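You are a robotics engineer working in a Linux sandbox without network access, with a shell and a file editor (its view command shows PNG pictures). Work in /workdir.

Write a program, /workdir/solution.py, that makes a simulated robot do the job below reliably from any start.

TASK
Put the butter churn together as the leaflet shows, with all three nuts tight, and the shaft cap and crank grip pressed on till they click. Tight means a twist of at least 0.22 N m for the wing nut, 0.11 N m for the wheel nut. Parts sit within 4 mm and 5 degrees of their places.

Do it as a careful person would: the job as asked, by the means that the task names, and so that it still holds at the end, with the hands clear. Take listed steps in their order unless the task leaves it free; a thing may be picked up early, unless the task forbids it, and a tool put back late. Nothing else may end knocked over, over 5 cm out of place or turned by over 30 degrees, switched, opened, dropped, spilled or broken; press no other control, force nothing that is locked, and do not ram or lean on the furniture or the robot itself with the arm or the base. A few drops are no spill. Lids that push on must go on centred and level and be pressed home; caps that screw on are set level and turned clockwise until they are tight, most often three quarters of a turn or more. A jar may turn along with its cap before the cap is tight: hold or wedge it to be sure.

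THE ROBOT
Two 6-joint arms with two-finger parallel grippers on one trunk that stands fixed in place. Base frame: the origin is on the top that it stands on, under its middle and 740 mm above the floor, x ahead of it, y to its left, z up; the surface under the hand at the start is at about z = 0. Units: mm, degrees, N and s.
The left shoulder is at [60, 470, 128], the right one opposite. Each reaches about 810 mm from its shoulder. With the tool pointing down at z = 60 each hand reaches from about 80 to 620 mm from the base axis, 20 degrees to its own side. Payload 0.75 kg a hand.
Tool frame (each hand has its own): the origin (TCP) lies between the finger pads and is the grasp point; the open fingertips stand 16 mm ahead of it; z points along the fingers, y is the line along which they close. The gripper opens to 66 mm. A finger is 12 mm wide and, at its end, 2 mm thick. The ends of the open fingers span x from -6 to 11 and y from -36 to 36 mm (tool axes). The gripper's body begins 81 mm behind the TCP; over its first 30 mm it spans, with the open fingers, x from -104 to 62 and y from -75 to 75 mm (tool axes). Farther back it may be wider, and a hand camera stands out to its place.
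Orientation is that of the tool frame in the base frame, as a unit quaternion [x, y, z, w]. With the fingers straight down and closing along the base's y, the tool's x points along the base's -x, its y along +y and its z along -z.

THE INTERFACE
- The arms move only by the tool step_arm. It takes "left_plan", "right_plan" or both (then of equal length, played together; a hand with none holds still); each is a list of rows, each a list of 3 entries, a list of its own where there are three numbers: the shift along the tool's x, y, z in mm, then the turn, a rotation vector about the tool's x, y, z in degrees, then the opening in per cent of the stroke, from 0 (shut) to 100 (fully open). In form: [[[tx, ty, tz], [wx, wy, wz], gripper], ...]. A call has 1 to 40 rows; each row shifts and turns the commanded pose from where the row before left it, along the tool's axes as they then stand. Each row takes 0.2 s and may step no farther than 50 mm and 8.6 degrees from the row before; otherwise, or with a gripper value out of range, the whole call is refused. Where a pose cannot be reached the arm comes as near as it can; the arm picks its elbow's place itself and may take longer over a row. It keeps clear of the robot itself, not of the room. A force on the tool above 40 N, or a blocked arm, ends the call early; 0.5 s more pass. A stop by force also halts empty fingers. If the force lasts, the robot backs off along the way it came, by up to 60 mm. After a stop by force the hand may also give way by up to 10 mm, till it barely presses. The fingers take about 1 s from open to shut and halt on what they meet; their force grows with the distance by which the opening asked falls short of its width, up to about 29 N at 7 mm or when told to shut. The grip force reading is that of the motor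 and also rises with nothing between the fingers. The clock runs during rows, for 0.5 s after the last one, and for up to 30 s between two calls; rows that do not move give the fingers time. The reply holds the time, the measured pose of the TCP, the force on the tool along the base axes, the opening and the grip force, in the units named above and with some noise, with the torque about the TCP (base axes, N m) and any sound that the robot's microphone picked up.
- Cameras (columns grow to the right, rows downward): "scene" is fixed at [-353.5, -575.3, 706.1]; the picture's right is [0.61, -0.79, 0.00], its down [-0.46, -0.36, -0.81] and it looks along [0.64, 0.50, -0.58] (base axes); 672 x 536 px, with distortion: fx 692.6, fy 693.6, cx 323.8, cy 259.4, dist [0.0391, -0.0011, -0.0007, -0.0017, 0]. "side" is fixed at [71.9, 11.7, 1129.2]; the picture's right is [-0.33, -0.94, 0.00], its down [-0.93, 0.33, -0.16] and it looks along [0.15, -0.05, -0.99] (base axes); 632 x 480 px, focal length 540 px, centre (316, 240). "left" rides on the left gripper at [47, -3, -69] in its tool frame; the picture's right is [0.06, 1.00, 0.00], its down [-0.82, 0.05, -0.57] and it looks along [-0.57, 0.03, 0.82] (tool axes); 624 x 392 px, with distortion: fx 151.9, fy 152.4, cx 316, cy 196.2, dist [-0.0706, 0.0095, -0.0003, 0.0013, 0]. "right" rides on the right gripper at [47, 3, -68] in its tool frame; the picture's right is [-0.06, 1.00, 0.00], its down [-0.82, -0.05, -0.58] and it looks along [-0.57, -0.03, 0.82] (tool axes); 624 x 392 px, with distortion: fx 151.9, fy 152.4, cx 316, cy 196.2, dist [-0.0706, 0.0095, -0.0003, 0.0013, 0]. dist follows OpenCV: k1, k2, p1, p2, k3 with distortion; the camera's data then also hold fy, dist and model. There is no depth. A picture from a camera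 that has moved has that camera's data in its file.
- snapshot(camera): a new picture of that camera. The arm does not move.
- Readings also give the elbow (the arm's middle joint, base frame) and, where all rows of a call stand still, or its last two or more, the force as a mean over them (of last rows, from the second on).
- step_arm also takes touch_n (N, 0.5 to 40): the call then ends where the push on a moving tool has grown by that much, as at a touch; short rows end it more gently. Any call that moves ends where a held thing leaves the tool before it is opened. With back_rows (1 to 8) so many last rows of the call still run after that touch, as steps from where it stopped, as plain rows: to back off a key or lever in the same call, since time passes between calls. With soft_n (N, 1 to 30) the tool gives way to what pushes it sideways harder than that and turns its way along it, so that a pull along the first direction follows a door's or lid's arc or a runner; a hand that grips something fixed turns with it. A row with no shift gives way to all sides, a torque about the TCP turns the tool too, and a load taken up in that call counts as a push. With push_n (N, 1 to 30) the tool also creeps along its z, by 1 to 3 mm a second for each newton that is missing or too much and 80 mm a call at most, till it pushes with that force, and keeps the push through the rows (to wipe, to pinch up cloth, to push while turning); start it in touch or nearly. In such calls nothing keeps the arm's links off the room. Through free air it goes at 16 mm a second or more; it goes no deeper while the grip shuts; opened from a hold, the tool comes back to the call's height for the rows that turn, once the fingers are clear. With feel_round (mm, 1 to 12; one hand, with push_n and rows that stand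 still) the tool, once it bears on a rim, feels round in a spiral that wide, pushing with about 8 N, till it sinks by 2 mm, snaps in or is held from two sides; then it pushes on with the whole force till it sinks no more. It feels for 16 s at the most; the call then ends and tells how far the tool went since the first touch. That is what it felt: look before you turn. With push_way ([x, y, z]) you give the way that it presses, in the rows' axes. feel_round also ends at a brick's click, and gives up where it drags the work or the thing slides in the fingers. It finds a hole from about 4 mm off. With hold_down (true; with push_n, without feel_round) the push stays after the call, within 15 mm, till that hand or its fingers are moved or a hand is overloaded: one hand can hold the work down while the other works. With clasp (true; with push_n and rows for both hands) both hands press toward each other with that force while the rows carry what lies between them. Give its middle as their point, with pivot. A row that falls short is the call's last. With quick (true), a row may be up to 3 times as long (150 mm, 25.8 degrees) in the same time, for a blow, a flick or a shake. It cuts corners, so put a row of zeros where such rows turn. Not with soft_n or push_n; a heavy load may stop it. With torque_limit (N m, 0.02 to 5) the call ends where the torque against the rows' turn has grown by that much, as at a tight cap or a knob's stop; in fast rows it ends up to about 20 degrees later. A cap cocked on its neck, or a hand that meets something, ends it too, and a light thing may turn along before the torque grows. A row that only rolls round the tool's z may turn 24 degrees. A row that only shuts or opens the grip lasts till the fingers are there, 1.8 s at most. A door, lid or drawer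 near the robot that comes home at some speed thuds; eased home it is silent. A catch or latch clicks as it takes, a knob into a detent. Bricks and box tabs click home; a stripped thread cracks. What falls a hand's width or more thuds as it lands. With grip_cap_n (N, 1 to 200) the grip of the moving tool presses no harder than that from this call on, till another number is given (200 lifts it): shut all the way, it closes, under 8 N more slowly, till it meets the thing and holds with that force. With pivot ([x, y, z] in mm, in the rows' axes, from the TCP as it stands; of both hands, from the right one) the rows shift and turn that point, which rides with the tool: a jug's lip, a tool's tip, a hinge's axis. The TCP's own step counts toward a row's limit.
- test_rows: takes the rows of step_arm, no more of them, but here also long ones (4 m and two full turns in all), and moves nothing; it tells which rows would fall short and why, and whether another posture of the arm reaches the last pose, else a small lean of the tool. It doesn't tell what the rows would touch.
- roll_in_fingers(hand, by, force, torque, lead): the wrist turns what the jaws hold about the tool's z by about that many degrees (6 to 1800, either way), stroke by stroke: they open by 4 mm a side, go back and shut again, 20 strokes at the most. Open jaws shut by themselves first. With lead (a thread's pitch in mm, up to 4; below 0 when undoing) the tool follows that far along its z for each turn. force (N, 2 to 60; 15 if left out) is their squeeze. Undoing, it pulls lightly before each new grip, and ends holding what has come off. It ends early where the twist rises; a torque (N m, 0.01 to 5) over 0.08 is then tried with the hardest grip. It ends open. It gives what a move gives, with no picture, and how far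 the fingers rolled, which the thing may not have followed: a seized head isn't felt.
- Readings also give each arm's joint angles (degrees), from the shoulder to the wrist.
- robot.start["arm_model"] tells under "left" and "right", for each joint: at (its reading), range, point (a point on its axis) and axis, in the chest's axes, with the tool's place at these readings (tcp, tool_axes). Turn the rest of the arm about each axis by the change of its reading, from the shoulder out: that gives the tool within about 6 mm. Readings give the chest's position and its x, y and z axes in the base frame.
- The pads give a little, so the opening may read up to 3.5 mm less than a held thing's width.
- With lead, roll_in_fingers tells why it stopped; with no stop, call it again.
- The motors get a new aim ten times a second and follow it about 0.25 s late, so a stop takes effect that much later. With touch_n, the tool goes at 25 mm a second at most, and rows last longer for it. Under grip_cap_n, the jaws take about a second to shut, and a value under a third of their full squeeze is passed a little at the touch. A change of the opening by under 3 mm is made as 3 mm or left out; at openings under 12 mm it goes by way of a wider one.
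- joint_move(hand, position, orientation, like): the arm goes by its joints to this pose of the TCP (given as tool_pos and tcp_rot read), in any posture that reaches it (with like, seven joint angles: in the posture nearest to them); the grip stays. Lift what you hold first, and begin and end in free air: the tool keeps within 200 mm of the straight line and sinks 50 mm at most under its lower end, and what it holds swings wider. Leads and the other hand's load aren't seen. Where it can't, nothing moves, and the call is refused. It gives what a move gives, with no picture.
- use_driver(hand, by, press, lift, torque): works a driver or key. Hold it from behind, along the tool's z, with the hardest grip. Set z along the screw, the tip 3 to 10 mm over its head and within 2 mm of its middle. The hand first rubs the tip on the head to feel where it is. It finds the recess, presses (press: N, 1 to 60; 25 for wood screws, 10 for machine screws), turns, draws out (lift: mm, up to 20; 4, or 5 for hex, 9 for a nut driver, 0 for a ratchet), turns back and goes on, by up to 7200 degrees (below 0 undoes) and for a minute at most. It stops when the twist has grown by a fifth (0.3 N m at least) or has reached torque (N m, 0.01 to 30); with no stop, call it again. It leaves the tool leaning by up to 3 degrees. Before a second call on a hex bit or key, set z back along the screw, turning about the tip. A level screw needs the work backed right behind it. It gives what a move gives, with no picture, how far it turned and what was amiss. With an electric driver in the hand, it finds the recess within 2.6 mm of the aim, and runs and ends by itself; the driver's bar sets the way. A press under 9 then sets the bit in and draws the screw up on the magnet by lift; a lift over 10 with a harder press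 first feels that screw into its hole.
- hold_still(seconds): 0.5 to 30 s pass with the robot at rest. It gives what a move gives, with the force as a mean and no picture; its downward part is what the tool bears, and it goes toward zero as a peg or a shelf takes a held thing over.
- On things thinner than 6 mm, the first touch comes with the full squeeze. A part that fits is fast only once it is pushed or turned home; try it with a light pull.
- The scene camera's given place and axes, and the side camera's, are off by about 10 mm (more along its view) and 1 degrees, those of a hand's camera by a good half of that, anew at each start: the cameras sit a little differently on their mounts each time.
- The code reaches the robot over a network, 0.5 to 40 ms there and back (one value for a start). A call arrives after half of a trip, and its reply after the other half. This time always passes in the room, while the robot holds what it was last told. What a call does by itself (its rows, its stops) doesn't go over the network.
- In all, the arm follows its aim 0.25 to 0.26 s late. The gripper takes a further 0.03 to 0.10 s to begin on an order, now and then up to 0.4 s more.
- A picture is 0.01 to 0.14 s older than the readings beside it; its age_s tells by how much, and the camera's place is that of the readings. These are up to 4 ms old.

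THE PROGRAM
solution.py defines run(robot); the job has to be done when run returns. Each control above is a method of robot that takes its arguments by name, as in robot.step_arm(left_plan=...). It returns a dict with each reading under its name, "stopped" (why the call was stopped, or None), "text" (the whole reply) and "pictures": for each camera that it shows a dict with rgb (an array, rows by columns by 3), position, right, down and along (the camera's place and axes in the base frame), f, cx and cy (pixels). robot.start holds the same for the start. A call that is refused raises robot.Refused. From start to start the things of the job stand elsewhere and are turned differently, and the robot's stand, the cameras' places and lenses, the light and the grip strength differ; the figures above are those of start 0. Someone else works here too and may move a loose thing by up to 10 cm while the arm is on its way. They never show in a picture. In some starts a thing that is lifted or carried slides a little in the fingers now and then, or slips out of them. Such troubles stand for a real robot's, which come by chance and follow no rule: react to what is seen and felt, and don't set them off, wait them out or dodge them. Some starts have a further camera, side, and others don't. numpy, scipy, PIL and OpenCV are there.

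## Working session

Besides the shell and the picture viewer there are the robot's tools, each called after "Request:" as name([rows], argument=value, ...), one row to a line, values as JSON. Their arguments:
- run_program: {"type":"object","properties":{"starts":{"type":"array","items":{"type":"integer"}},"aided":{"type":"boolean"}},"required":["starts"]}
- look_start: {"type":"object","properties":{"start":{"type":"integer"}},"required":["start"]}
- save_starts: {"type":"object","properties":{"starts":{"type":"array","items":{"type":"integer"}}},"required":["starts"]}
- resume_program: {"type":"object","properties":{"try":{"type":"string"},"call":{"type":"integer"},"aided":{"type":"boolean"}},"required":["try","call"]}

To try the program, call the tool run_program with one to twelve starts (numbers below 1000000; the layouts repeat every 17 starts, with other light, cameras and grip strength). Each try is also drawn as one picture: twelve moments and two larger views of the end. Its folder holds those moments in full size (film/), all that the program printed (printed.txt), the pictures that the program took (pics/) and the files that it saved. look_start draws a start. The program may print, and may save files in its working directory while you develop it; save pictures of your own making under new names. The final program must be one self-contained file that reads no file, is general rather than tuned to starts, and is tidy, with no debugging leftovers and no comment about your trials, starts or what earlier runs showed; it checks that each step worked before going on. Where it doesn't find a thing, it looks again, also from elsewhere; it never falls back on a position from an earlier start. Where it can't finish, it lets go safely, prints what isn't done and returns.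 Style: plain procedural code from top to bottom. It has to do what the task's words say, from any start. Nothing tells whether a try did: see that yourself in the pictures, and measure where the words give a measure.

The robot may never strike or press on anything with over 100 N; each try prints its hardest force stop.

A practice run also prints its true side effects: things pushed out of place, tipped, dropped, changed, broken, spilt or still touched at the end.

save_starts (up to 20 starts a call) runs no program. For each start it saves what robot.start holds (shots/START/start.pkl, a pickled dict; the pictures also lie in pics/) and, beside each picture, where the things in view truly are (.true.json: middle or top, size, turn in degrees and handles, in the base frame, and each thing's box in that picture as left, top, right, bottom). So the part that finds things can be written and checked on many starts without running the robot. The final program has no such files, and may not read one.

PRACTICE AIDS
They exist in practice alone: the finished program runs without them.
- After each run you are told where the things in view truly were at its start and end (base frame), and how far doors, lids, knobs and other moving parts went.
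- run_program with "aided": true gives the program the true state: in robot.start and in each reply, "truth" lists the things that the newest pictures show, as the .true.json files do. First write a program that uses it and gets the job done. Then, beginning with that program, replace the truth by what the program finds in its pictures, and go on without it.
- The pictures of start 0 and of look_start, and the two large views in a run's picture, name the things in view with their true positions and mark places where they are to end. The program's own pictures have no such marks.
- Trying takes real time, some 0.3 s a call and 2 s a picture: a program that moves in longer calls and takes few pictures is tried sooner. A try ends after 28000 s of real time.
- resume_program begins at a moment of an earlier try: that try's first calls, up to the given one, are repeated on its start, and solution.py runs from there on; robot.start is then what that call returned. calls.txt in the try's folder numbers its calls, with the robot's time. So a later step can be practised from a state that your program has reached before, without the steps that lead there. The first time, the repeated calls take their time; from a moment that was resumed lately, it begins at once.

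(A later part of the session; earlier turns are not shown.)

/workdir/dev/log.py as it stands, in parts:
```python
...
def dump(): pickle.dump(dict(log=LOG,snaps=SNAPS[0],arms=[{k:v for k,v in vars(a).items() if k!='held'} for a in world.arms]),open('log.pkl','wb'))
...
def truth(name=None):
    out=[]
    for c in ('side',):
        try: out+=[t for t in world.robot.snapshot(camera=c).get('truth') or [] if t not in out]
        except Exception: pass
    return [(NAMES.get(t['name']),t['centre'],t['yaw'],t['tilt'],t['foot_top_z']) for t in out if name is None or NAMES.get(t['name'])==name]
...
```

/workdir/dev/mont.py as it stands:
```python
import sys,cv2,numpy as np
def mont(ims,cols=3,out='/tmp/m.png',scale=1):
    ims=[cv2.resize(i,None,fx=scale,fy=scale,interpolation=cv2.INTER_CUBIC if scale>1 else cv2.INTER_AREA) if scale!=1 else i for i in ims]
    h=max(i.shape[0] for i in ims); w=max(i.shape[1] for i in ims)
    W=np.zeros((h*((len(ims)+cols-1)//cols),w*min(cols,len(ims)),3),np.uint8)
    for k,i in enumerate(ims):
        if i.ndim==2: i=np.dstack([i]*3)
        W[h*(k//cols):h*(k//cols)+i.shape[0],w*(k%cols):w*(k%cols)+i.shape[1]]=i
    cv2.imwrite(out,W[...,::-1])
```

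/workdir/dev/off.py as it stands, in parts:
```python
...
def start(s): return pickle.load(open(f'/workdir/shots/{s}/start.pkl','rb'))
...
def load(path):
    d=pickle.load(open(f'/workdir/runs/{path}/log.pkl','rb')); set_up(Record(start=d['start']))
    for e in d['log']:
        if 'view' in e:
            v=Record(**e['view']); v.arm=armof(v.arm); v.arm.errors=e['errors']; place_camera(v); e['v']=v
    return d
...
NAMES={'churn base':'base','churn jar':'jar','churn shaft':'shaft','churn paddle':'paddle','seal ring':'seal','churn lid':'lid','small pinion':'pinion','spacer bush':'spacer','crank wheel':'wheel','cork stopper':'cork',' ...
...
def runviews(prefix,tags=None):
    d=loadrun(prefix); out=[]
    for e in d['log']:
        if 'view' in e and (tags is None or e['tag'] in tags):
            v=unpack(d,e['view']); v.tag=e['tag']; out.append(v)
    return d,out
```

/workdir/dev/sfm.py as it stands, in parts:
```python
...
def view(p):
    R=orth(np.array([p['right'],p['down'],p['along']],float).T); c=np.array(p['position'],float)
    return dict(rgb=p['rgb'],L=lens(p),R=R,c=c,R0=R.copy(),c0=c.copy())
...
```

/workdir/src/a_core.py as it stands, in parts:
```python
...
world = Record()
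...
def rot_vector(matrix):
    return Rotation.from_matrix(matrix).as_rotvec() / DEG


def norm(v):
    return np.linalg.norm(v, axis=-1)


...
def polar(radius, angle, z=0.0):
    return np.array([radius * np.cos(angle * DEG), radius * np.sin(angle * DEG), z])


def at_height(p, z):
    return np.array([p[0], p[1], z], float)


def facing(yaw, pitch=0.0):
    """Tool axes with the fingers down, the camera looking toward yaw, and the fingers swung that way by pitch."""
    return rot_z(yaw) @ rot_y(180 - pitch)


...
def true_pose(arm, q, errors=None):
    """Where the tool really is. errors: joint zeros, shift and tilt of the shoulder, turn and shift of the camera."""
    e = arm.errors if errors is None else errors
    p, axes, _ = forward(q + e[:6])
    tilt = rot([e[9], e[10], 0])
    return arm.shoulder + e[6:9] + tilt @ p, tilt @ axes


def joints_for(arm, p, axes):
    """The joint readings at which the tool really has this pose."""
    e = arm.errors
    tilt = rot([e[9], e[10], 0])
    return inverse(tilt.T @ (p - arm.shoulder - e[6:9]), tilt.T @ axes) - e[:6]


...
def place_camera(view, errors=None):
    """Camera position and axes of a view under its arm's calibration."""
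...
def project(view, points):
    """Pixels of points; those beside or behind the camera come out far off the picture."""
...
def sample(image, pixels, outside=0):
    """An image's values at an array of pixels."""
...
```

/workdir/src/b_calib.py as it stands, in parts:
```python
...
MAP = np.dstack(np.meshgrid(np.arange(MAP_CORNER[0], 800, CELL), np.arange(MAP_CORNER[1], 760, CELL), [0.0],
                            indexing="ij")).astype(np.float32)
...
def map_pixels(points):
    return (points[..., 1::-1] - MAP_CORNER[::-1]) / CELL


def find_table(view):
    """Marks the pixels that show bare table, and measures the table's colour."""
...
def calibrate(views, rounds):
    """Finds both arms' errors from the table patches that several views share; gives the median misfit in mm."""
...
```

Request:
run_program(starts=[36,17,18,20,21,22,23,24,25,27,29,33], aided=true)

```text
start 36: the program ran to its end; ended at 190 s after 95 calls; force stops 0; side effects: none; picture: runs/037_start36/film.png
truly, at the start (base frame, mm): churn base middle [225.0, -70.0, 74.0], turned -167.0 degrees; churn jar middle [-70.0, -180.0, 56.0], turned -62.0 degrees; churn shaft middle [120.0, 92.0, 83.0], turned -45.0 degrees; churn paddle middle [91.0, 231.0, 15.0], turned 51.0 degrees; churn paddle middle [-38.0, 279.0, 15.0], turned -92.0 degrees; seal ring middle [-180.0, 126.0, 7.0], turned 6.0 degrees; churn lid middle [438.0, -435.0, 28.0], turned 15.0 degrees; small pinion middle [36.0, -258.0, 8.0], turned 24.0 degrees; spacer bush middle [394.0, -252.0, 6.0], turned 136.0 degrees; crank wheel middle [631.0, -143.0, 14.0], turned -21.0 degrees; cork stopper middle [112.0, -263.0, 13.0], turned -159.0 degrees; wing nut middle [272.0, -287.0, 8.0], turned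 47.0 degrees; wing nut middle [108.0, -193.0, 8.0], turned 141.0 degrees; shaft cap middle [285.0, -336.0, 8.0], turned 115.0 degrees; wheel nut middle [368.0, -131.0, 11.0], turned -123.0 degrees; crank grip middle [320.0, -213.0, 10.0], turned -151.0 degrees
truly, at the end (base frame, mm): churn base middle [225.0, -70.0, 74.0], turned -167.0 degrees; churn jar middle [-70.0, -180.0, 56.0], turned -62.0 degrees; churn shaft middle [120.0, 92.0, 83.0], turned -45.0 degrees; churn paddle middle [91.0, 231.0, 15.0], turned 51.0 degrees; churn paddle middle [-38.0, 279.0, 15.0], turned -92.0 degrees; seal ring middle [-180.0, 126.0, 7.0], turned 6.0 degrees; churn lid middle [438.0, -435.0, 28.0], turned 15.0 degrees; small pinion middle [36.0, -258.0, 8.0], turned 24.0 degrees; spacer bush middle [394.0, -252.0, 6.0], turned 136.0 degrees; crank wheel middle [631.0, -143.0, 14.0], turned -21.0 degrees; cork stopper middle [112.0, -263.0, 13.0], turned -159.0 degrees; wing nut middle [272.0, -287.0, 8.0], turned 47.0 degrees; wing nut middle [108.0, -193.0, 8.0], turned 141.0 degrees; shaft cap middle [285.0, -336.0, 8.0], turned 115.0 degrees; wheel nut middle [368.0, -131.0, 11.0], turned -123.0 degrees; crank grip middle [320.0, -213.0, 10.0], turned -151.0 degrees
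   leaflet 501 328 47 260.4246157315081 -177.03417063689608
190.2 69.59684991836548 2.009895988 [41]

start 17: the program ran to its end; ended at 189 s after 94 calls; force stops 0; side effects: none; picture: runs/037_start17/film.png
truly, at the start (base frame, mm): churn base middle [366.0, 4.0, 74.0], turned -93.0 degrees; churn jar middle [366.0, 247.0, 56.0], turned -88.0 degrees; churn shaft middle [450.0, 180.0, 83.0], turned -90.0 degrees; churn paddle middle [484.0, 286.0, 15.0], turned -94.0 degrees; churn paddle middle [241.0, 400.0, 15.0], turned 36.0 degrees; seal ring middle [211.0, 155.0, 7.0], turned 3.0 degrees; churn lid middle [405.0, -249.0, 28.0], turned -103.0 degrees; small pinion middle [362.0, -447.0, 8.0], turned 126.0 degrees; spacer bush middle [532.0, -290.0, 6.0], turned 29.0 degrees; crank wheel middle [112.0, -107.0, 14.0], turned -29.0 degrees; cork stopper middle [478.0, 54.0, 13.0], turned -3.0 degrees; wing nut middle [475.0, 111.0, 8.0], turned 164.0 degrees; wing nut middle [178.0, -346.0, 8.0], turned 129.0 degrees; shaft cap middle [256.0, -29.0, 8.0], turned -74.0 degrees; wheel nut middle [349.0, -382.0, 11.0], turned 96.0 degrees; crank grip middle [409.0, 146.0, 10.0], turned -95.0 degrees
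truly, at the end (base frame, mm): churn base middle [366.0, 4.0, 74.0], turned -93.0 degrees; churn jar middle [366.0, 247.0, 56.0], turned -88.0 degrees; churn shaft middle [450.0, 180.0, 83.0], turned -90.0 degrees; churn paddle middle [484.0, 286.0, 15.0], turned -94.0 degrees; churn paddle middle [241.0, 400.0, 15.0], turned 36.0 degrees; seal ring middle [211.0, 155.0, 7.0], turned 3.0 degrees; churn lid middle [327.0, -201.0, 28.0], turned -104.0 degrees; small pinion middle [362.0, -447.0, 8.0], turned 126.0 degrees; spacer bush middle [532.0, -290.0, 6.0], turned 29.0 degrees; crank wheel middle [112.0, -107.0, 14.0], turned -29.0 degrees; cork stopper middle [478.0, 54.0, 13.0], turned -3.0 degrees; wing nut middle [475.0, 111.0, 8.0], turned 164.0 degrees; wing nut middle [178.0, -346.0, 8.0], turned 129.0 degrees; shaft cap middle [256.0, -29.0, 8.0], turned -74.0 degrees; wheel nut middle [349.0, -382.0, 11.0], turned 96.0 degrees; crank grip middle [409.0, 146.0, 10.0], turned -95.0 degrees
   leaflet 99 44 36 415.173593272539 69.04065893520094
189.3 68.90389776229858 1.955478565 [41]

start 18: the program ran to its end; ended at 201 s after 104 calls; force stops 0; side effects: none; picture: runs/037_start18/film.png
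truly, at the start (base frame, mm): churn base middle [322.0, 83.0, 74.0], turned -91.0 degrees; churn jar middle [165.0, 25.0, 56.0], turned 11.0 degrees; churn shaft middle [400.0, 230.0, 83.0], turned -90.0 degrees; churn paddle middle [415.0, 350.0, 15.0], turned -83.0 degrees; churn paddle middle [120.0, 182.0, 15.0], turned 112.0 degrees; seal ring middle [329.0, 479.0, 7.0], turned -18.0 degrees; churn lid middle [215.0, -184.0, 28.0], turned -121.0 degrees; small pinion middle [454.0, 59.0, 8.0], turned 6.0 degrees; spacer bush middle [322.0, -406.0, 6.0], turned -164.0 degrees; crank wheel middle [392.0, -261.0, 14.0], turned -150.0 degrees; cork stopper middle [319.0, 228.0, 13.0], turned 67.0 degrees; wing nut middle [408.0, -129.0, 8.0], turned 61.0 degrees; wing nut middle [503.0, -363.0, 8.0], turned -71.0 degrees; shaft cap middle [437.0, 121.0, 8.0], turned 0.0 degrees; wheel nut middle [490.0, -255.0, 11.0], turned 15.0 degrees; crank grip middle [419.0, -55.0, 10.0], turned 168.0 degrees
truly, at the end (base frame, mm): churn base middle [322.0, 83.0, 74.0], turned -91.0 degrees; churn jar middle [165.0, 25.0, 56.0], turned 11.0 degrees; churn shaft middle [400.0, 230.0, 83.0], turned -90.0 degrees; churn paddle middle [415.0, 350.0, 15.0], turned -83.0 degrees; churn paddle middle [120.0, 182.0, 15.0], turned 112.0 degrees; seal ring middle [329.0, 479.0, 7.0], turned -18.0 degrees; churn lid middle [215.0, -184.0, 28.0], turned -121.0 degrees; small pinion middle [454.0, 59.0, 8.0], turned 6.0 degrees; spacer bush middle [322.0, -406.0, 6.0], turned -164.0 degrees; crank wheel middle [392.0, -261.0, 14.0], turned -150.0 degrees; cork stopper middle [319.0, 228.0, 13.0], turned 67.0 degrees; wing nut middle [408.0, -129.0, 8.0], turned 61.0 degrees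; wing nut middle [503.0, -363.0, 8.0], turned -71.0 degrees; shaft cap middle [437.0, 121.0, 8.0], turned 0.0 degrees; wheel nut middle [490.0, -255.0, 11.0], turned 15.0 degrees; crank grip middle [419.0, -55.0, 10.0], turned 168.0 degrees
   leaflet 169 70 -5 450.99640850561354 146.31995102488605
200.6 72.91751384735107 2.085648286 [46]

start 20: the program ran to its end; ended at 197 s after 98 calls; force stops 0; side effects: none; picture: runs/037_start20/film.png
truly, at the start (base frame, mm): churn base middle [345.0, 8.0, 74.0], turned 163.0 degrees; churn jar middle [234.0, 219.0, 56.0], turned 54.0 degrees; churn shaft middle [450.0, 180.0, 83.0], turned -90.0 degrees; churn paddle middle [385.0, 270.0, 15.0], turned -170.0 degrees; churn paddle middle [687.0, 360.0, 15.0], turned -118.0 degrees; seal ring middle [446.0, 506.0, 7.0], turned -11.0 degrees; churn lid middle [359.0, -189.0, 28.0], turned -87.0 degrees; small pinion middle [395.0, -498.0, 8.0], turned 93.0 degrees; spacer bush middle [610.0, -447.0, 6.0], turned 155.0 degrees; crank wheel middle [183.0, -215.0, 14.0], turned -62.0 degrees; cork stopper middle [314.0, -309.0, 13.0], turned 13.0 degrees; wing nut middle [292.0, -364.0, 8.0], turned 102.0 degrees; wing nut middle [638.0, -345.0, 8.0], turned 174.0 degrees; shaft cap middle [494.0, 277.0, 8.0], turned -179.0 degrees; wheel nut middle [448.0, -333.0, 11.0], turned 69.0 degrees; crank grip middle [145.0, -26.0, 10.0], turned -14.0 degrees
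truly, at the end (base frame, mm): churn base middle [345.0, 8.0, 74.0], turned 163.0 degrees; churn jar middle [234.0, 219.0, 56.0], turned 54.0 degrees; churn shaft middle [450.0, 180.0, 83.0], turned -90.0 degrees; churn paddle middle [385.0, 270.0, 15.0], turned -170.0 degrees; churn paddle middle [687.0, 360.0, 15.0], turned -118.0 degrees; seal ring middle [446.0, 506.0, 7.0], turned -11.0 degrees; churn lid middle [359.0, -189.0, 28.0], turned -87.0 degrees; small pinion middle [395.0, -498.0, 8.0], turned 93.0 degrees; spacer bush middle [610.0, -447.0, 6.0], turned 155.0 degrees; crank wheel middle [183.0, -215.0, 14.0], turned -62.0 degrees; cork stopper middle [314.0, -309.0, 13.0], turned 13.0 degrees; wing nut middle [292.0, -364.0, 8.0], turned 102.0 degrees; wing nut middle [638.0, -345.0, 8.0], turned 174.0 degrees; shaft cap middle [494.0, 277.0, 8.0], turned -179.0 degrees; wheel nut middle [448.0, -333.0, 11.0], turned 69.0 degrees; crank grip middle [145.0, -26.0, 10.0], turned -14.0 degrees
   leaflet 180 75 16 408.079491228598 71.54104695583503
196.5 68.19015383720398 2.060497268 [43]

start 21: the program ran to its end; ended at 197 s after 100 calls; force stops 0; side effects: none; picture: runs/037_start21/film.png
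truly, at the start (base frame, mm): churn base middle [274.0, 61.0, 74.0], turned -74.0 degrees; churn jar middle [274.0, 255.0, 56.0], turned 67.0 degrees; churn shaft middle [400.0, 230.0, 83.0], turned -90.0 degrees; churn paddle middle [462.0, 350.0, 15.0], turned -98.0 degrees; churn paddle middle [527.0, 541.0, 15.0], turned -152.0 degrees; seal ring middle [289.0, 564.0, 7.0], turned -7.0 degrees; churn lid middle [181.0, -174.0, 28.0], turned -86.0 degrees; small pinion middle [378.0, -280.0, 8.0], turned 135.0 degrees; spacer bush middle [380.0, -160.0, 6.0], turned 61.0 degrees; crank wheel middle [271.0, -357.0, 14.0], turned 99.0 degrees; cork stopper middle [71.0, 157.0, 13.0], turned -52.0 degrees; wing nut middle [127.0, 53.0, 8.0], turned 42.0 degrees; wing nut middle [450.0, -125.0, 8.0], turned 84.0 degrees; shaft cap middle [318.0, 473.0, 8.0], turned 149.0 degrees; wheel nut middle [425.0, 42.0, 11.0], turned -177.0 degrees; crank grip middle [470.0, 237.0, 10.0], turned 132.0 degrees
truly, at the end (base frame, mm): churn base middle [274.0, 61.0, 74.0], turned -74.0 degrees; churn jar middle [274.0, 255.0, 56.0], turned 67.0 degrees; churn shaft middle [400.0, 230.0, 83.0], turned -90.0 degrees; churn paddle middle [462.0, 350.0, 15.0], turned -98.0 degrees; churn paddle middle [527.0, 541.0, 15.0], turned -152.0 degrees; seal ring middle [289.0, 564.0, 7.0], turned -7.0 degrees; churn lid middle [181.0, -174.0, 28.0], turned -86.0 degrees; small pinion middle [378.0, -280.0, 8.0], turned 135.0 degrees; spacer bush middle [380.0, -160.0, 6.0], turned 61.0 degrees; crank wheel middle [271.0, -357.0, 14.0], turned 99.0 degrees; cork stopper middle [71.0, 157.0, 13.0], turned -52.0 degrees; wing nut middle [127.0, 53.0, 8.0], turned 42.0 degrees;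 wing nut middle [450.0, -125.0, 8.0], turned 84.0 degrees; shaft cap middle [318.0, 473.0, 8.0], turned 149.0 degrees; wheel nut middle [425.0, 42.0, 11.0], turned -177.0 degrees; crank grip middle [470.0, 237.0, 10.0], turned 132.0 degrees
   leaflet 223 100 -23 213.85707953661296 408.9181085609348
197.4 71.34062910079956 2.059722878 [44]

start 22: the program ran to its end; ended at 222 s after 106 calls; force stops 0; side effects: none; picture: runs/037_start22/film.png
truly, at the start (base frame, mm): churn base middle [290.0, 0.0, 74.0], turned -81.0 degrees; churn jar middle [99.0, 176.0, 56.0], turned -91.0 degrees; churn shaft middle [350.0, 180.0, 83.0], turned -90.0 degrees; churn paddle middle [301.0, 447.0, 15.0], turned 84.0 degrees; churn paddle middle [543.0, 333.0, 15.0], turned -63.0 degrees; seal ring middle [329.0, 291.0, 7.0], turned 174.0 degrees; churn lid middle [35.0, -187.0, 28.0], turned -101.0 degrees; small pinion middle [312.0, -444.0, 8.0], turned 159.0 degrees; spacer bush middle [377.0, -438.0, 6.0], turned -175.0 degrees; crank wheel middle [308.0, -291.0, 14.0], turned 164.0 degrees; cork stopper middle [418.0, -37.0, 13.0], turned -137.0 degrees; wing nut middle [369.0, -204.0, 8.0], turned -95.0 degrees; wing nut middle [175.0, -162.0, 8.0], turned -156.0 degrees; shaft cap middle [115.0, -50.0, 8.0], turned 108.0 degrees; wheel nut middle [416.0, -173.0, 11.0], turned -54.0 degrees; crank grip middle [175.0, -74.0, 10.0], turned -76.0 degrees
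truly, at the end (base frame, mm): churn base middle [290.0, 0.0, 74.0], turned -81.0 degrees; churn jar middle [99.0, 176.0, 56.0], turned -91.0 degrees; churn shaft middle [350.0, 180.0, 83.0], turned -90.0 degrees; churn paddle middle [301.0, 447.0, 15.0], turned 84.0 degrees; churn paddle middle [543.0, 333.0, 15.0], turned -63.0 degrees; seal ring middle [329.0, 291.0, 7.0], turned 174.0 degrees; churn lid middle [35.0, -187.0, 28.0], turned -101.0 degrees; small pinion middle [312.0, -444.0, 8.0], turned 159.0 degrees; spacer bush middle [377.0, -438.0, 6.0], turned -175.0 degrees; crank wheel middle [308.0, -291.0, 14.0], turned 164.0 degrees; cork stopper middle [418.0, -37.0, 13.0], turned -137.0 degrees; wing nut middle [369.0, -204.0, 8.0], turned -95.0 degrees; wing nut middle [175.0, -162.0, 8.0], turned -156.0 degrees; shaft cap middle [115.0, -50.0, 8.0], turned 108.0 degrees; wheel nut middle [416.0, -173.0, 11.0], turned -54.0 degrees; crank grip middle [175.0, -74.0, 10.0], turned -76.0 degrees
   leaflet 199 81 13 365.35772314972337 -92.0695932523883
222.4 78.3258945941925 2.226307681 [47]

start 23: the program crashed; ended at 33 s after 24 calls; force stops 0; side effects: none; picture: runs/037_start23/film.png
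truly, at the start (base frame, mm): churn base middle [280.0, 46.0, 74.0], turned -102.0 degrees; churn jar middle [217.0, 312.0, 56.0], turned -160.0 degrees; churn shaft middle [400.0, 230.0, 83.0], turned -90.0 degrees; churn paddle middle [524.0, 362.0, 15.0], turned 2.0 degrees; churn paddle middle [378.0, 546.0, 15.0], turned -142.0 degrees; seal ring middle [231.0, 497.0, 7.0], turned -160.0 degrees; churn lid middle [304.0, -165.0, 28.0], turned -90.0 degrees; small pinion middle [157.0, -138.0, 8.0], turned -92.0 degrees; spacer bush middle [421.0, -328.0, 6.0], turned -63.0 degrees; crank wheel middle [94.0, -300.0, 14.0], turned 32.0 degrees; cork stopper middle [143.0, 186.0, 13.0], turned 117.0 degrees; wing nut middle [97.0, 69.0, 8.0], turned -164.0 degrees; wing nut middle [340.0, -335.0, 8.0], turned 39.0 degrees; shaft cap middle [444.0, 123.0, 8.0], turned 149.0 degrees; wheel nut middle [547.0, -219.0, 11.0], turned 82.0 degrees; crank grip middle [425.0, -1.0, 10.0], turned -159.0 degrees
truly, at the end (base frame, mm): churn base middle [280.0, 46.0, 74.0], turned -102.0 degrees; churn jar middle [217.0, 312.0, 56.0], turned -160.0 degrees; churn shaft middle [400.0, 230.0, 83.0], turned -90.0 degrees; churn paddle middle [524.0, 362.0, 15.0], turned 2.0 degrees; churn paddle middle [378.0, 546.0, 15.0], turned -142.0 degrees; seal ring middle [231.0, 497.0, 7.0], turned -160.0 degrees; churn lid middle [304.0, -165.0, 28.0], turned -90.0 degrees; small pinion middle [157.0, -138.0, 8.0], turned -92.0 degrees; spacer bush middle [421.0, -328.0, 6.0], turned -63.0 degrees; crank wheel middle [94.0, -300.0, 14.0], turned 32.0 degrees; cork stopper middle [143.0, 186.0, 13.0], turned 117.0 degrees; wing nut middle [97.0, 69.0, 8.0], turned -164.0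 degrees; wing nut middle [340.0, -335.0, 8.0], turned 39.0 degrees; shaft cap middle [444.0, 123.0, 8.0], turned 149.0 degrees; wheel nut middle [547.0, -219.0, 11.0], turned 82.0 degrees; crank grip middle [425.0, -1.0, 10.0], turned -159.0 degrees
Traceback (most recent call last):
  File "solution.py", line 1590, in run
    find_leaflet([track_corners(*V[i:i+2]) for i in range(0,8,2)],25)
    ~~~~~~~~~~~~^^^^^^^^^^^^^^^^^^^^^^^^^^^^^^^^^^^^^^^^^^^^^^^^^^^^^
  File "solution.py", line 1477, in find_leaflet
    raise Trouble("the leaflet's stand is not found")
<run_path>.Trouble: the leaflet's stand is not found

start 24: the program crashed; ended at 32 s after 24 calls; force stops 0; side effects: none; picture: runs/037_start24/film.png
truly, at the start (base frame, mm): churn base middle [425.0, 88.0, 74.0], turned 84.0 degrees; churn jar middle [230.0, 272.0, 56.0], turned 76.0 degrees; churn shaft middle [450.0, 230.0, 83.0], turned -90.0 degrees; churn paddle middle [541.0, 269.0, 15.0], turned -12.0 degrees; churn paddle middle [484.0, 417.0, 15.0], turned 143.0 degrees; seal ring middle [312.0, 461.0, 7.0], turned -87.0 degrees; churn lid middle [353.0, -148.0, 28.0], turned -86.0 degrees; small pinion middle [241.0, -258.0, 8.0], turned -143.0 degrees; spacer bush middle [395.0, -311.0, 6.0], turned 108.0 degrees; crank wheel middle [288.0, -360.0, 14.0], turned -169.0 degrees; cork stopper middle [285.0, 22.0, 13.0], turned -16.0 degrees; wing nut middle [502.0, -81.0, 8.0], turned -168.0 degrees; wing nut middle [463.0, -203.0, 8.0], turned 175.0 degrees; shaft cap middle [306.0, 100.0, 8.0], turned -34.0 degrees; wheel nut middle [542.0, -311.0, 11.0], turned 43.0 degrees; crank grip middle [152.0, -26.0, 10.0], turned -67.0 degrees
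truly, at the end (base frame, mm): churn base middle [425.0, 88.0, 74.0], turned 84.0 degrees; churn jar middle [230.0, 272.0, 56.0], turned 76.0 degrees; churn shaft middle [450.0, 230.0, 83.0], turned -90.0 degrees; churn paddle middle [541.0, 269.0, 15.0], turned -12.0 degrees; churn paddle middle [484.0, 417.0, 15.0], turned 143.0 degrees; seal ring middle [312.0, 461.0, 7.0], turned -87.0 degrees; churn lid middle [353.0, -148.0, 28.0], turned -86.0 degrees; small pinion middle [241.0, -258.0, 8.0], turned -143.0 degrees; spacer bush middle [395.0, -311.0, 6.0], turned 108.0 degrees; crank wheel middle [288.0, -360.0, 14.0], turned -169.0 degrees; cork stopper middle [285.0, 22.0, 13.0], turned -16.0 degrees; wing nut middle [502.0, -81.0, 8.0], turned -168.0 degrees; wing nut middle [463.0, -203.0, 8.0], turned 175.0 degrees; shaft cap middle [306.0, 100.0, 8.0], turned -34.0 degrees; wheel nut middle [542.0, -311.0, 11.0], turned 43.0 degrees; crank grip middle [152.0, -26.0, 10.0], turned -67.0 degrees
Traceback (most recent call last):
  File "solution.py", line 1590, in run
    find_leaflet([track_corners(*V[i:i+2]) for i in range(0,8,2)],25)
    ~~~~~~~~~~~~^^^^^^^^^^^^^^^^^^^^^^^^^^^^^^^^^^^^^^^^^^^^^^^^^^^^^
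  File "solution.py", line 1477, in find_leaflet
    raise Trouble("the leaflet's stand is not found")
<run_path>.Trouble: the leaflet's stand is not found

start 25: the program ran to its end; ended at 205 s after 106 calls; force stops 0; side effects: none; picture: runs/037_start25/film.png
truly, at the start (base frame, mm): churn base middle [320.0, -46.0, 74.0], turned -89.0 degrees; churn jar middle [303.0, 142.0, 56.0], turned -174.0 degrees; churn shaft middle [400.0, 130.0, 83.0], turned -90.0 degrees; churn paddle middle [289.0, 365.0, 15.0], turned 125.0 degrees; churn paddle middle [440.0, 322.0, 15.0], turned 149.0 degrees; seal ring middle [120.0, 146.0, 7.0], turned -3.0 degrees; churn lid middle [100.0, -265.0, 28.0], turned -176.0 degrees; small pinion middle [414.0, -403.0, 8.0], turned -137.0 degrees; spacer bush middle [458.0, -268.0, 6.0], turned -93.0 degrees; crank wheel middle [300.0, -217.0, 14.0], turned -113.0 degrees; cork stopper middle [393.0, -201.0, 13.0], turned -33.0 degrees; wing nut middle [91.0, -32.0, 8.0], turned -45.0 degrees; wing nut middle [443.0, 57.0, 8.0], turned -83.0 degrees; shaft cap middle [152.0, -35.0, 8.0], turned 137.0 degrees; wheel nut middle [407.0, -519.0, 11.0], turned 162.0 degrees; crank grip middle [191.0, -116.0, 10.0], turned 2.0 degrees
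truly, at the end (base frame, mm): churn base middle [320.0, -46.0, 74.0], turned -89.0 degrees; churn jar middle [303.0, 142.0, 56.0], turned -174.0 degrees; churn shaft middle [400.0, 130.0, 83.0], turned -90.0 degrees; churn paddle middle [289.0, 365.0, 15.0], turned 125.0 degrees; churn paddle middle [440.0, 322.0, 15.0], turned 149.0 degrees; seal ring middle [120.0, 146.0, 7.0], turned -3.0 degrees; churn lid middle [100.0, -265.0, 28.0], turned -176.0 degrees; small pinion middle [414.0, -403.0, 8.0], turned -137.0 degrees; spacer bush middle [458.0, -268.0, 6.0], turned -93.0 degrees; crank wheel middle [300.0, -217.0, 14.0], turned -113.0 degrees; cork stopper middle [393.0, -201.0, 13.0], turned -33.0 degrees; wing nut middle [91.0, -32.0, 8.0], turned -45.0 degrees; wing nut middle [443.0, 57.0, 8.0], turned -83.0 degrees; shaft cap middle [152.0, -35.0, 8.0], turned 137.0 degrees; wheel nut middle [407.0, -519.0, 11.0], turned 162.0 degrees; crank grip middle [191.0, -116.0, 10.0], turned 2.0 degrees
   leaflet 126 44 2 500.75609848977695 -73.36542138265148
205.2 75.91544580459595 2.099080581 [47]

start 27: the program ran to its end; ended at 158 s after 82 calls; force stops 0; side effects: none; picture: runs/037_start27/film.png
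truly, at the start (base frame, mm): churn base middle [301.0, 55.0, 74.0], turned -90.0 degrees; churn jar middle [143.0, 214.0, 56.0], turned -127.0 degrees; churn shaft middle [400.0, 230.0, 83.0], turned -90.0 degrees; churn paddle middle [424.0, 323.0, 15.0], turned -173.0 degrees; churn paddle middle [542.0, 480.0, 15.0], turned -96.0 degrees; seal ring middle [238.0, 464.0, 7.0], turned -114.0 degrees; churn lid middle [181.0, -219.0, 28.0], turned 101.0 degrees; small pinion middle [517.0, -230.0, 8.0], turned 139.0 degrees; spacer bush middle [463.0, -183.0, 6.0], turned 35.0 degrees; crank wheel middle [324.0, -475.0, 14.0], turned -88.0 degrees; cork stopper middle [313.0, -153.0, 13.0], turned 122.0 degrees; wing nut middle [473.0, -93.0, 8.0], turned 156.0 degrees; wing nut middle [397.0, 113.0, 8.0], turned 100.0 degrees; shaft cap middle [465.0, 109.0, 8.0], turned -100.0 degrees; wheel nut middle [452.0, -232.0, 11.0], turned -71.0 degrees; crank grip middle [311.0, 269.0, 10.0], turned 43.0 degrees
truly, at the end (base frame, mm): churn base middle [301.0, 55.0, 74.0], turned -90.0 degrees; churn jar middle [143.0, 214.0, 56.0], turned -127.0 degrees; churn shaft middle [400.0, 230.0, 83.0], turned -90.0 degrees; churn paddle middle [424.0, 323.0, 15.0], turned -173.0 degrees; churn paddle middle [542.0, 480.0, 15.0], turned -96.0 degrees; seal ring middle [238.0, 464.0, 7.0], turned -114.0 degrees; churn lid middle [181.0, -219.0, 28.0], turned 101.0 degrees; small pinion middle [517.0, -230.0, 8.0], turned 139.0 degrees; spacer bush middle [463.0, -183.0, 6.0], turned 35.0 degrees; crank wheel middle [324.0, -475.0, 14.0], turned -88.0 degrees; cork stopper middle [313.0, -153.0, 13.0], turned 122.0 degrees; wing nut middle [473.0, -93.0, 8.0], turned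 156.0 degrees; wing nut middle [397.0, 113.0, 8.0], turned 100.0 degrees; shaft cap middle [465.0, 109.0, 8.0], turned -100.0 degrees; wheel nut middle [452.0, -232.0, 11.0], turned -71.0 degrees; crank grip middle [311.0, 269.0, 10.0], turned 43.0 degrees
   leaflet 197 53 -44 189.148141295278 239.29260204445993
157.7 60.08412718772888 2.192754886 [35]

start 29: the program crashed; ended at 32 s after 24 calls; force stops 0; side effects: none; picture: runs/037_start29/film.png
truly, at the start (base frame, mm): churn base middle [438.0, 29.0, 74.0], turned 124.0 degrees; churn jar middle [203.0, 198.0, 56.0], turned -33.0 degrees; churn shaft middle [450.0, 180.0, 83.0], turned -90.0 degrees; churn paddle middle [549.0, 289.0, 15.0], turned -84.0 degrees; churn paddle middle [540.0, 394.0, 15.0], turned -175.0 degrees; seal ring middle [364.0, 471.0, 7.0], turned -87.0 degrees; churn lid middle [332.0, -247.0, 28.0], turned -87.0 degrees; small pinion middle [353.0, -373.0, 8.0], turned 145.0 degrees; spacer bush middle [435.0, -172.0, 6.0], turned -129.0 degrees; crank wheel middle [387.0, -519.0, 14.0], turned 152.0 degrees; cork stopper middle [215.0, -69.0, 13.0], turned -129.0 degrees; wing nut middle [575.0, -306.0, 8.0], turned -89.0 degrees; wing nut middle [196.0, -185.0, 8.0], turned -15.0 degrees; shaft cap middle [394.0, 210.0, 8.0], turned -44.0 degrees; wheel nut middle [152.0, -121.0, 11.0], turned -68.0 degrees; crank grip middle [335.0, 202.0, 10.0], turned 64.0 degrees
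truly, at the end (base frame, mm): churn base middle [438.0, 29.0, 74.0], turned 124.0 degrees; churn jar middle [203.0, 198.0, 56.0], turned -33.0 degrees; churn shaft middle [450.0, 180.0, 83.0], turned -90.0 degrees; churn paddle middle [549.0, 289.0, 15.0], turned -84.0 degrees; churn paddle middle [540.0, 394.0, 15.0], turned -175.0 degrees; seal ring middle [364.0, 471.0, 7.0], turned -87.0 degrees; churn lid middle [332.0, -247.0, 28.0], turned -87.0 degrees; small pinion middle [353.0, -373.0, 8.0], turned 145.0 degrees; spacer bush middle [435.0, -172.0, 6.0], turned -129.0 degrees; crank wheel middle [387.0, -519.0, 14.0], turned 152.0 degrees; cork stopper middle [215.0, -69.0, 13.0], turned -129.0 degrees; wing nut middle [575.0, -306.0, 8.0], turned -89.0 degrees; wing nut middle [196.0, -185.0, 8.0], turned -15.0 degrees; shaft cap middle [394.0, 210.0, 8.0], turned -44.0 degrees; wheel nut middle [152.0, -121.0, 11.0], turned -68.0 degrees; crank grip middle [335.0, 202.0, 10.0], turned 64.0 degrees
Traceback (most recent call last):
  File "solution.py", line 1590, in run
    find_leaflet([track_corners(*V[i:i+2]) for i in range(0,8,2)],25)
    ~~~~~~~~~~~~^^^^^^^^^^^^^^^^^^^^^^^^^^^^^^^^^^^^^^^^^^^^^^^^^^^^^
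  File "solution.py", line 1477, in find_leaflet
    raise Trouble("the leaflet's stand is not found")
<run_path>.Trouble: the leaflet's stand is not found

start 33: the program crashed; ended at 34 s after 24 calls; force stops 0; side effects: none; picture: runs/037_start33/film.png
truly, at the start (base frame, mm): churn base middle [360.0, -46.0, 74.0], turned -101.0 degrees; churn jar middle [157.0, 114.0, 56.0], turned -47.0 degrees; churn shaft middle [400.0, 130.0, 83.0], turned -90.0 degrees; churn paddle middle [484.0, 260.0, 15.0], turned -160.0 degrees; churn paddle middle [635.0, 282.0, 15.0], turned -117.0 degrees; seal ring middle [343.0, 438.0, 7.0], turned -66.0 degrees; churn lid middle [295.0, -262.0, 28.0], turned -92.0 degrees; small pinion middle [410.0, -204.0, 8.0], turned -165.0 degrees; spacer bush middle [451.0, -260.0, 6.0], turned 79.0 degrees; crank wheel middle [352.0, -432.0, 14.0], turned -113.0 degrees; cork stopper middle [149.0, -183.0, 13.0], turned 67.0 degrees; wing nut middle [554.0, -368.0, 8.0], turned 130.0 degrees; wing nut middle [403.0, -563.0, 8.0], turned 107.0 degrees; shaft cap middle [257.0, 216.0, 8.0], turned -51.0 degrees; wheel nut middle [145.0, -281.0, 11.0], turned -155.0 degrees; crank grip middle [205.0, -78.0, 10.0], turned -80.0 degrees
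truly, at the end (base frame, mm): churn base middle [360.0, -46.0, 74.0], turned -101.0 degrees; churn jar middle [157.0, 114.0, 56.0], turned -47.0 degrees; churn shaft middle [400.0, 130.0, 83.0], turned -90.0 degrees; churn paddle middle [484.0, 260.0, 15.0], turned -160.0 degrees; churn paddle middle [635.0, 282.0, 15.0], turned -117.0 degrees; seal ring middle [343.0, 438.0, 7.0], turned -66.0 degrees; churn lid middle [295.0, -262.0, 28.0], turned -92.0 degrees; small pinion middle [410.0, -204.0, 8.0], turned -165.0 degrees; spacer bush middle [451.0, -260.0, 6.0], turned 79.0 degrees; crank wheel middle [352.0, -432.0, 14.0], turned -113.0 degrees; cork stopper middle [149.0, -183.0, 13.0], turned 67.0 degrees; wing nut middle [554.0, -368.0, 8.0], turned 130.0 degrees; wing nut middle [403.0, -563.0, 8.0], turned 107.0 degrees; shaft cap middle [257.0, 216.0, 8.0], turned -51.0 degrees; wheel nut middle [145.0, -281.0, 11.0], turned -155.0 degrees; crank grip middle [205.0, -78.0, 10.0], turned -80.0 degrees
Traceback (most recent call last):
  File "solution.py", line 1590, in run
    find_leaflet([track_corners(*V[i:i+2]) for i in range(0,8,2)],25)
    ~~~~~~~~~~~~^^^^^^^^^^^^^^^^^^^^^^^^^^^^^^^^^^^^^^^^^^^^^^^^^^^^^
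  File "solution.py", line 1477, in find_leaflet
    raise Trouble("the leaflet's stand is not found")
<run_path>.Trouble: the leaflet's stand is not found
```

```bash
cd /workdir/dev
cat > t21.py <<'E'
from off import *
import os
def data(name,redo=False):
    d,V=runviews(name)
    for v in V: find_table(v)
    f=d['dir']+'/cal.pkl'
    if redo or not os.path.exists(f):
        world.reply=d['log'][-1]['reply']; out={}
        for k,use in (('nolow',[v for v in V if v.tag!='low']),('all',V)):
            t=time.time(); g=calibrate(use,((16,1),(10,2),(4,4)) if k=='nolow' else ((4,4),)); out[k]=[a.errors.copy() for a in world.arms]; print(name,k,len(use),'gap %.2f'%g,'t %.0f'%(time.time()-t))
        pickle.dump(out,open(f,'wb'))
    cal=pickle.load(open(f,'rb'))
    for a,e in zip(world.arms,cal['all']): a.errors=e
    for v in V: place_camera(v)
    T=[(NAMES[t['name']],np.array(t['centre'],float),t['yaw']) for t in pickle.load(open(d['dir']+'/truth.pkl','rb')) if t['name'] in NAMES]
    return d,V,T,cal
RUNS=['037_start%d'%s for s in(36,17,18,20,21,22,25,27)]
if __name__=='__main__':
  for r in RUNS:
    d,V,T,cal=data(r)
    for a,e0,e1 in zip(world.arms,cal['nolow'],cal['all']):
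        q=joints_for(a,at_height(a.shoulder+polar(450,-40*np.sign(a.shoulder[1])),30),facing(0))
        print('   ',true_pose(a,q,e1)[0]-true_pose(a,q,e0)[0],rot_vector(true_pose(a,q,e1)[1]@true_pose(a,q,e0)[1].T),(e1-e0)[14:17],e1[14:17])
E
python3 t21.py
```

```text
037_start36 nolow 36 gap 1.04 t 11
037_start36 all 41 gap 1.05 t 6
    [-0.02 -0.08  0.02] [ 0.01 -0.   -0.  ] [0.01 0.   0.02] [-4.48 -0.77  0.05]
    [0.06 0.1  0.03] [ 0.    0.   -0.01] [ 0.03 -0.02  0.14] [ 2.26 -4.6   1.37]
037_start17 nolow 35 gap 0.92 t 14
037_start17 all 41 gap 0.92 t 8
    [-0.01  0.02 -0.01] [-0.  0.  0.] [-0.03 -0.   -0.01] [ 2.29 -1.16 -9.07]
    [ 0.03 -0.    0.02] [0.01 0.   0.  ] [0.02 0.   0.04] [-0.56 -0.38 -0.68]
037_start18 nolow 38 gap 0.87 t 14
037_start18 all 46 gap 0.88 t 8
    [-0.04  0.07  0.1 ] [-0.01 -0.    0.  ] [-0.04 -0.04  0.06] [-8.78  2.23 10.31]
    [-0.02 -0.09  0.11] [ 0.   -0.01  0.  ] [-0.05  0.04  0.03] [-0.49 -3.47 -1.33]
037_start20 nolow 36 gap 0.92 t 14
037_start20 all 43 gap 0.92 t 8
    [ 0.   -0.07 -0.17] [ 0. -0.  0.] [-0.03  0.01 -0.15] [-5.96  4.15 10.34]
    [-0.01 -0.    0.01] [-0.    0.   -0.01] [ 0.02 -0.03  0.02] [-2.98 -0.58  5.83]
037_start21 nolow 37 gap 1.02 t 13
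037_start21 all 44 gap 1.03 t 7
    [ 0.02 -0.06 -0.02] [0.01 0.01 0.  ] [ 0.01 -0.04 -0.03] [-1.49 -4.8  -3.23]
    [0.08 0.08 0.1 ] [ 0.    0.02 -0.  ] [ 0.21 -0.1   0.21] [-6.24 -1.5   3.92]
037_start22 nolow 40 gap 1.15 t 14
037_start22 all 47 gap 1.16 t 7
    [-0.07  0.05  0.08] [-0.   -0.02 -0.02] [-0.14 -0.09  0.02] [ 3.35  0.95 -8.95]
    [ 0.04 -0.12  0.12] [-0.   -0.02 -0.  ] [-0.04 -0.    0.06] [-7.07  3.7   3.49]
037_start25 nolow 39 gap 1.14 t 14
037_start25 all 47 gap 1.15 t 8
    [ 0.12 -0.06 -0.01] [ 0.   -0.   -0.01] [0.08 0.05 0.02] [7.71 1.31 0.31]
    [0.07 0.05 0.02] [-0.   -0.01 -0.  ] [ 0.02 -0.01  0.05] [ 0.25 -3.04  5.77]
037_start27 nolow 29 gap 1.22 t 10
037_start27 all 35 gap 1.21 t 5
    [-0.06  0.1  -0.31] [-0.02  0.03  0.01] [ 0.03 -0.09 -0.21] [-3.46 -4.4   5.3 ]
    [0.3  0.27 0.11] [ 0.02 -0.01  0.  ] [ 0.1  -0.02  0.22] [-11.21   5.46   3.78]
```

```bash
cd /workdir/dev && cat > t22.py <<'E'
from t21 import *
def tones(view):
    logs=np.log(view.rgb.astype(np.float32)+6)
    return logs-(view.table_light+view.table_hue).astype('f4')
def top_view(views,grid):
    layers=[];ws=[]
    for v in views:
        px=project(v,grid); d=grid-v.eye; dist=norm(d)
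        ok=(px[...,1]<175)&(px[...,1]>2)&(px[...,0]>2)&(px[...,0]<621)&(dist<1.9*v.eye[2])
        layers.append(sample(tones(v),px)); ws.append(ok*(v.eye[2]/dist)**2/dist**2)
    L=np.array(layers); W=np.array(ws)
    k=5
    idx=np.argsort(-W,0)[:k]; L=np.take_along_axis(L,idx[...,None],0); W=np.take_along_axis(W,idx,0)
    L[W==0]=np.nan
    import warnings; warnings.simplefilter('ignore')
    return np.nan_to_num(np.nanmedian(L,0),nan=-3),(np.array(ws)>0).sum(0)
if __name__=='__main__':
  ims=[]
  for r in sys.argv[1:]:
    d,V,T,cal=data('037_start'+r); V=[v for v in V if v.tag!='low']
    t=time.time(); top,n=top_view(V,MAP+np.float32([0,0,7])); print(time.time()-t,[int(n[tuple(np.round(map_pixels(c)[::-1]).astype(int))]) for _,c,_ in T])
    im=np.clip(np.exp(top)*140,0,255).astype('u1')[::-1,::-1][20:-60,40:-40]
    ims.append(im)
  mont(ims,2,scale=1.5)
E
python3 t22.py 36 18 20 25
```

```text
1.5233426094055176 [22, 5, 16, 10, 6, 5, 11, 9, 11, 6, 12, 12, 14, 11, 16, 14]
1.560361623764038 [20, 19, 12, 13, 16, 8, 15, 12, 8, 12, 14, 13, 8, 14, 7, 15]
1.262206792831421 [19, 12, 10, 11, 4, 4, 13, 6, 7, 15, 10, 10, 7, 7, 11, 16]
1.5752859115600586 [19, 17, 14, 9, 8, 16, 10, 9, 9, 16, 13, 12, 14, 17, 6, 19]
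```

View /tmp/m.png

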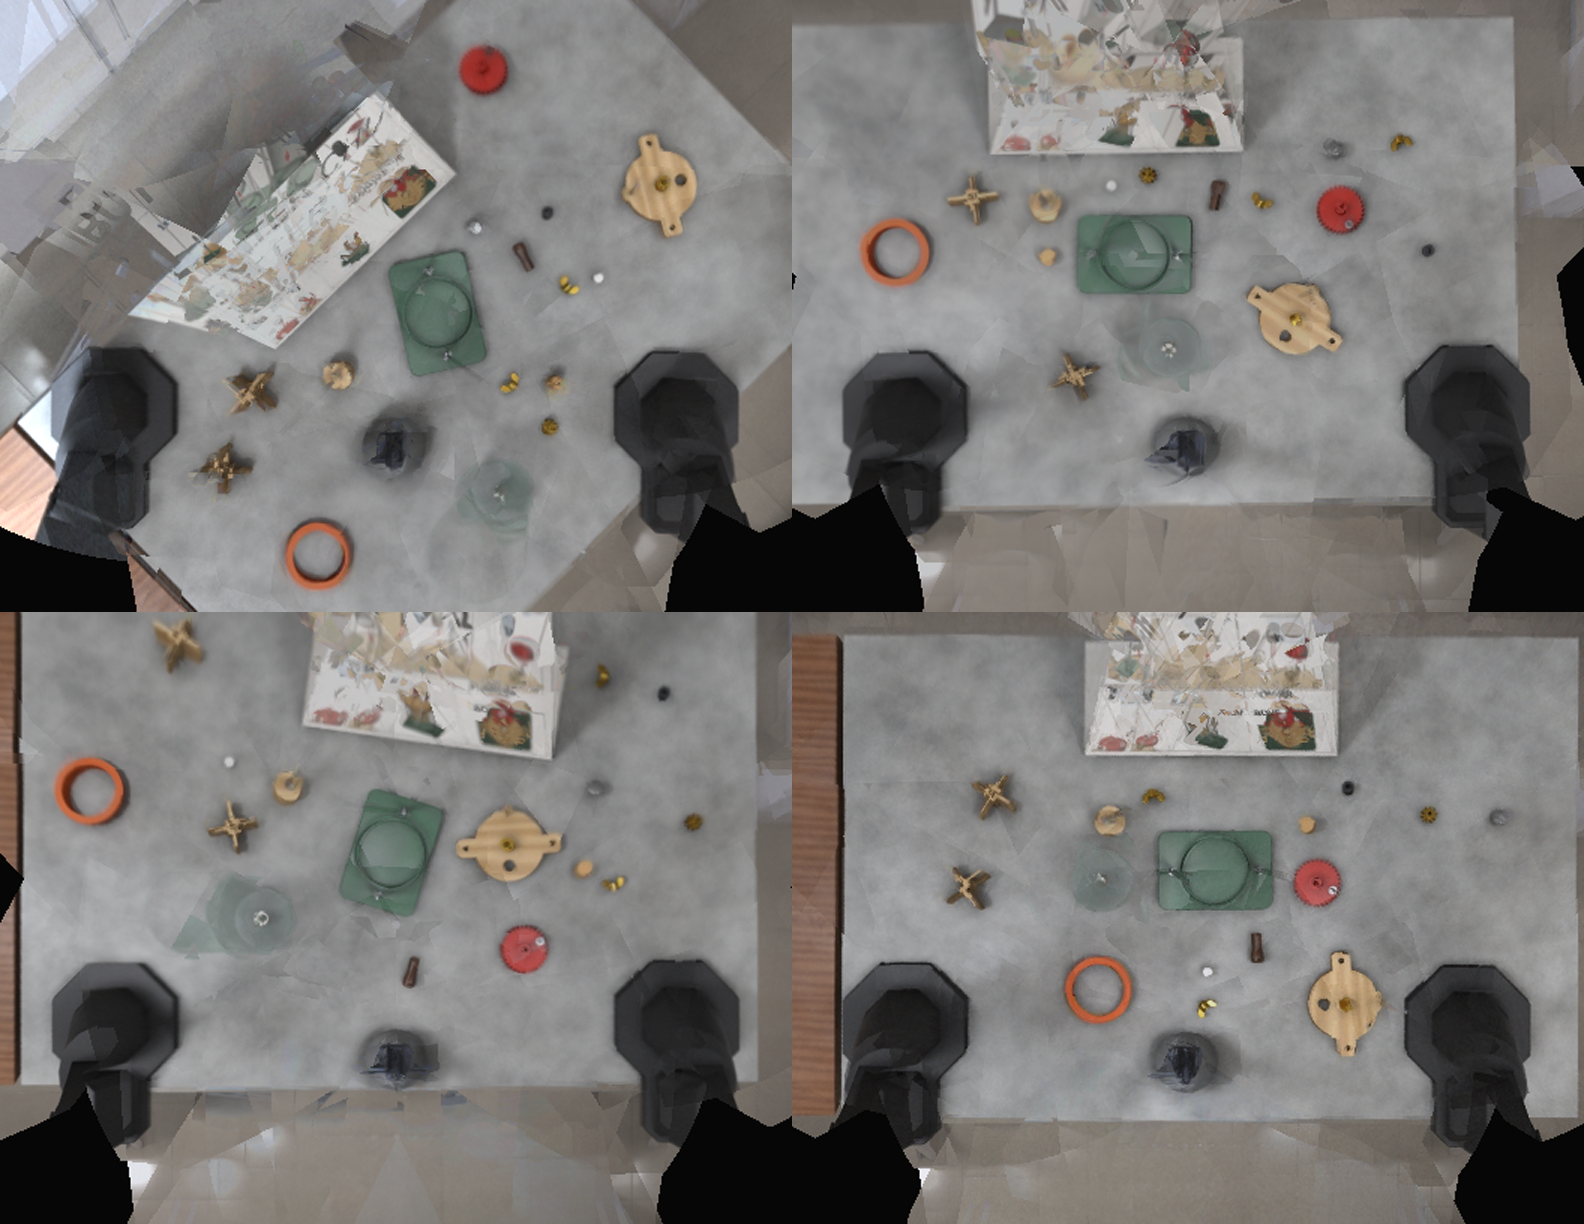

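```bash
cd /workdir/dev && cat > t23.py <<'E'
from t22 import *
import collections
S=collections.defaultdict(list)
R={'base':(62,64),'jar':(18,40),'shaft':(10,18),'paddle':(0,12),'seal':(47,52),'lid':(20,50),'wheel':(12,32),'pinion':(0,11),'wing nut':(0,8),'cork':(0,9),'cap':(0,5),'spacer':(0,7),'wheel nut':(0,9),'grip':(0,6)}
for r in RUNS:
    d,V,T,cal=data(r); V=[v for v in V if v.tag!='low']
    top,n=top_view(V,MAP+np.float32([0,0,7]))
    l=top.mean(2); bg=cv2.resize(ndimage.median_filter(l[::4,::4],15),l.shape[::-1])
    F=np.dstack([l-bg,top[...,0]-top[...,1],top[...,1]-top[...,2]])
    for name,c,y in T:
        dd=norm(MAP[...,:2]-c[:2]); m=(dd>=R[name][0])&(dd<=R[name][1]); S[name].append(np.r_[np.median(F[m],0),np.std(F[m],0),np.median(l[m])])
    m=(norm(MAP[...,:2]-[300,-300])<150)&(abs(F).sum(2)<.3); S['table'].append(np.r_[np.median(F[m],0),np.std(F[m],0),0])
for k,v in S.items():
    v=np.array(v); print('%-10s'%k,'lo',v[:,[0,6,1,2]].min(0),'hi',v[:,[0,6,1,2]].max(0),'sd',v[:,3:6].mean(0))
E
python3 t23.py
```

```text
base       lo [-0.32 -0.52 -0.21  0.07] hi [-0.17 -0.42 -0.16  0.1 ] sd [0.11 0.06 0.04]
jar        lo [-0.13 -0.21 -0.07 -0.  ] hi [-0.05 -0.1  -0.04  0.02] sd [0.06 0.02 0.01]
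shaft      lo [-0.05 -0.1   0.11  0.22] hi [0.07 0.03 0.15 0.25] sd [0.17 0.04 0.06]
paddle     lo [-1.06 -0.9   0.13  0.25] hi [-0.09 -0.13  0.23  0.38] sd [0.29 0.04 0.06]
seal       lo [-0.37 -0.35  0.44  0.26] hi [-0.24 -0.13  0.7   0.45] sd [0.17 0.09 0.09]
lid        lo [0.02 0.   0.16 0.24] hi [0.07 0.11 0.18 0.3 ] sd [0.16 0.03 0.05]
pinion     lo [-0.83 -0.9   0.18  0.45] hi [-0.38 -0.42  0.27  0.86] sd [0.22 0.08 0.32]
spacer     lo [-1.15 -1.17 -0.02 -0.05] hi [-0.35 -0.38  0.01 -0.01] sd [0.28 0.02 0.03]
wheel      lo [-0.61 -0.71  0.59 -0.01] hi [-0.17 -0.13  1.16  0.11] sd [0.13 0.18 0.03]
cork       lo [-0.31 -0.34  0.18  0.32] hi [0.02 0.02 0.24 0.37] sd [0.12 0.03 0.06]
wing nut   lo [-0.78 -0.78  0.02  0.01] hi [-0.24 -0.22  0.27  0.94] sd [0.24 0.07 0.27]
cap        lo [ 0.09  0.2  -0.01 -0.01] hi [0.44 0.46 0.01 0.03] sd [0.09 0.   0.01]
wheel nut  lo [-0.37 -0.38 -0.01 -0.02] hi [ 0.16  0.1   0.   -0.  ] sd [0.14 0.01 0.01]
grip       lo [-0.87 -0.88  0.15  0.04] hi [-0.66 -0.66  0.26  0.11] sd [0.21 0.06 0.05]
table      lo [-0.  0. -0. -0.] hi [0.01 0.   0.   0.  ] sd [0.06 0.01 0.01]
```

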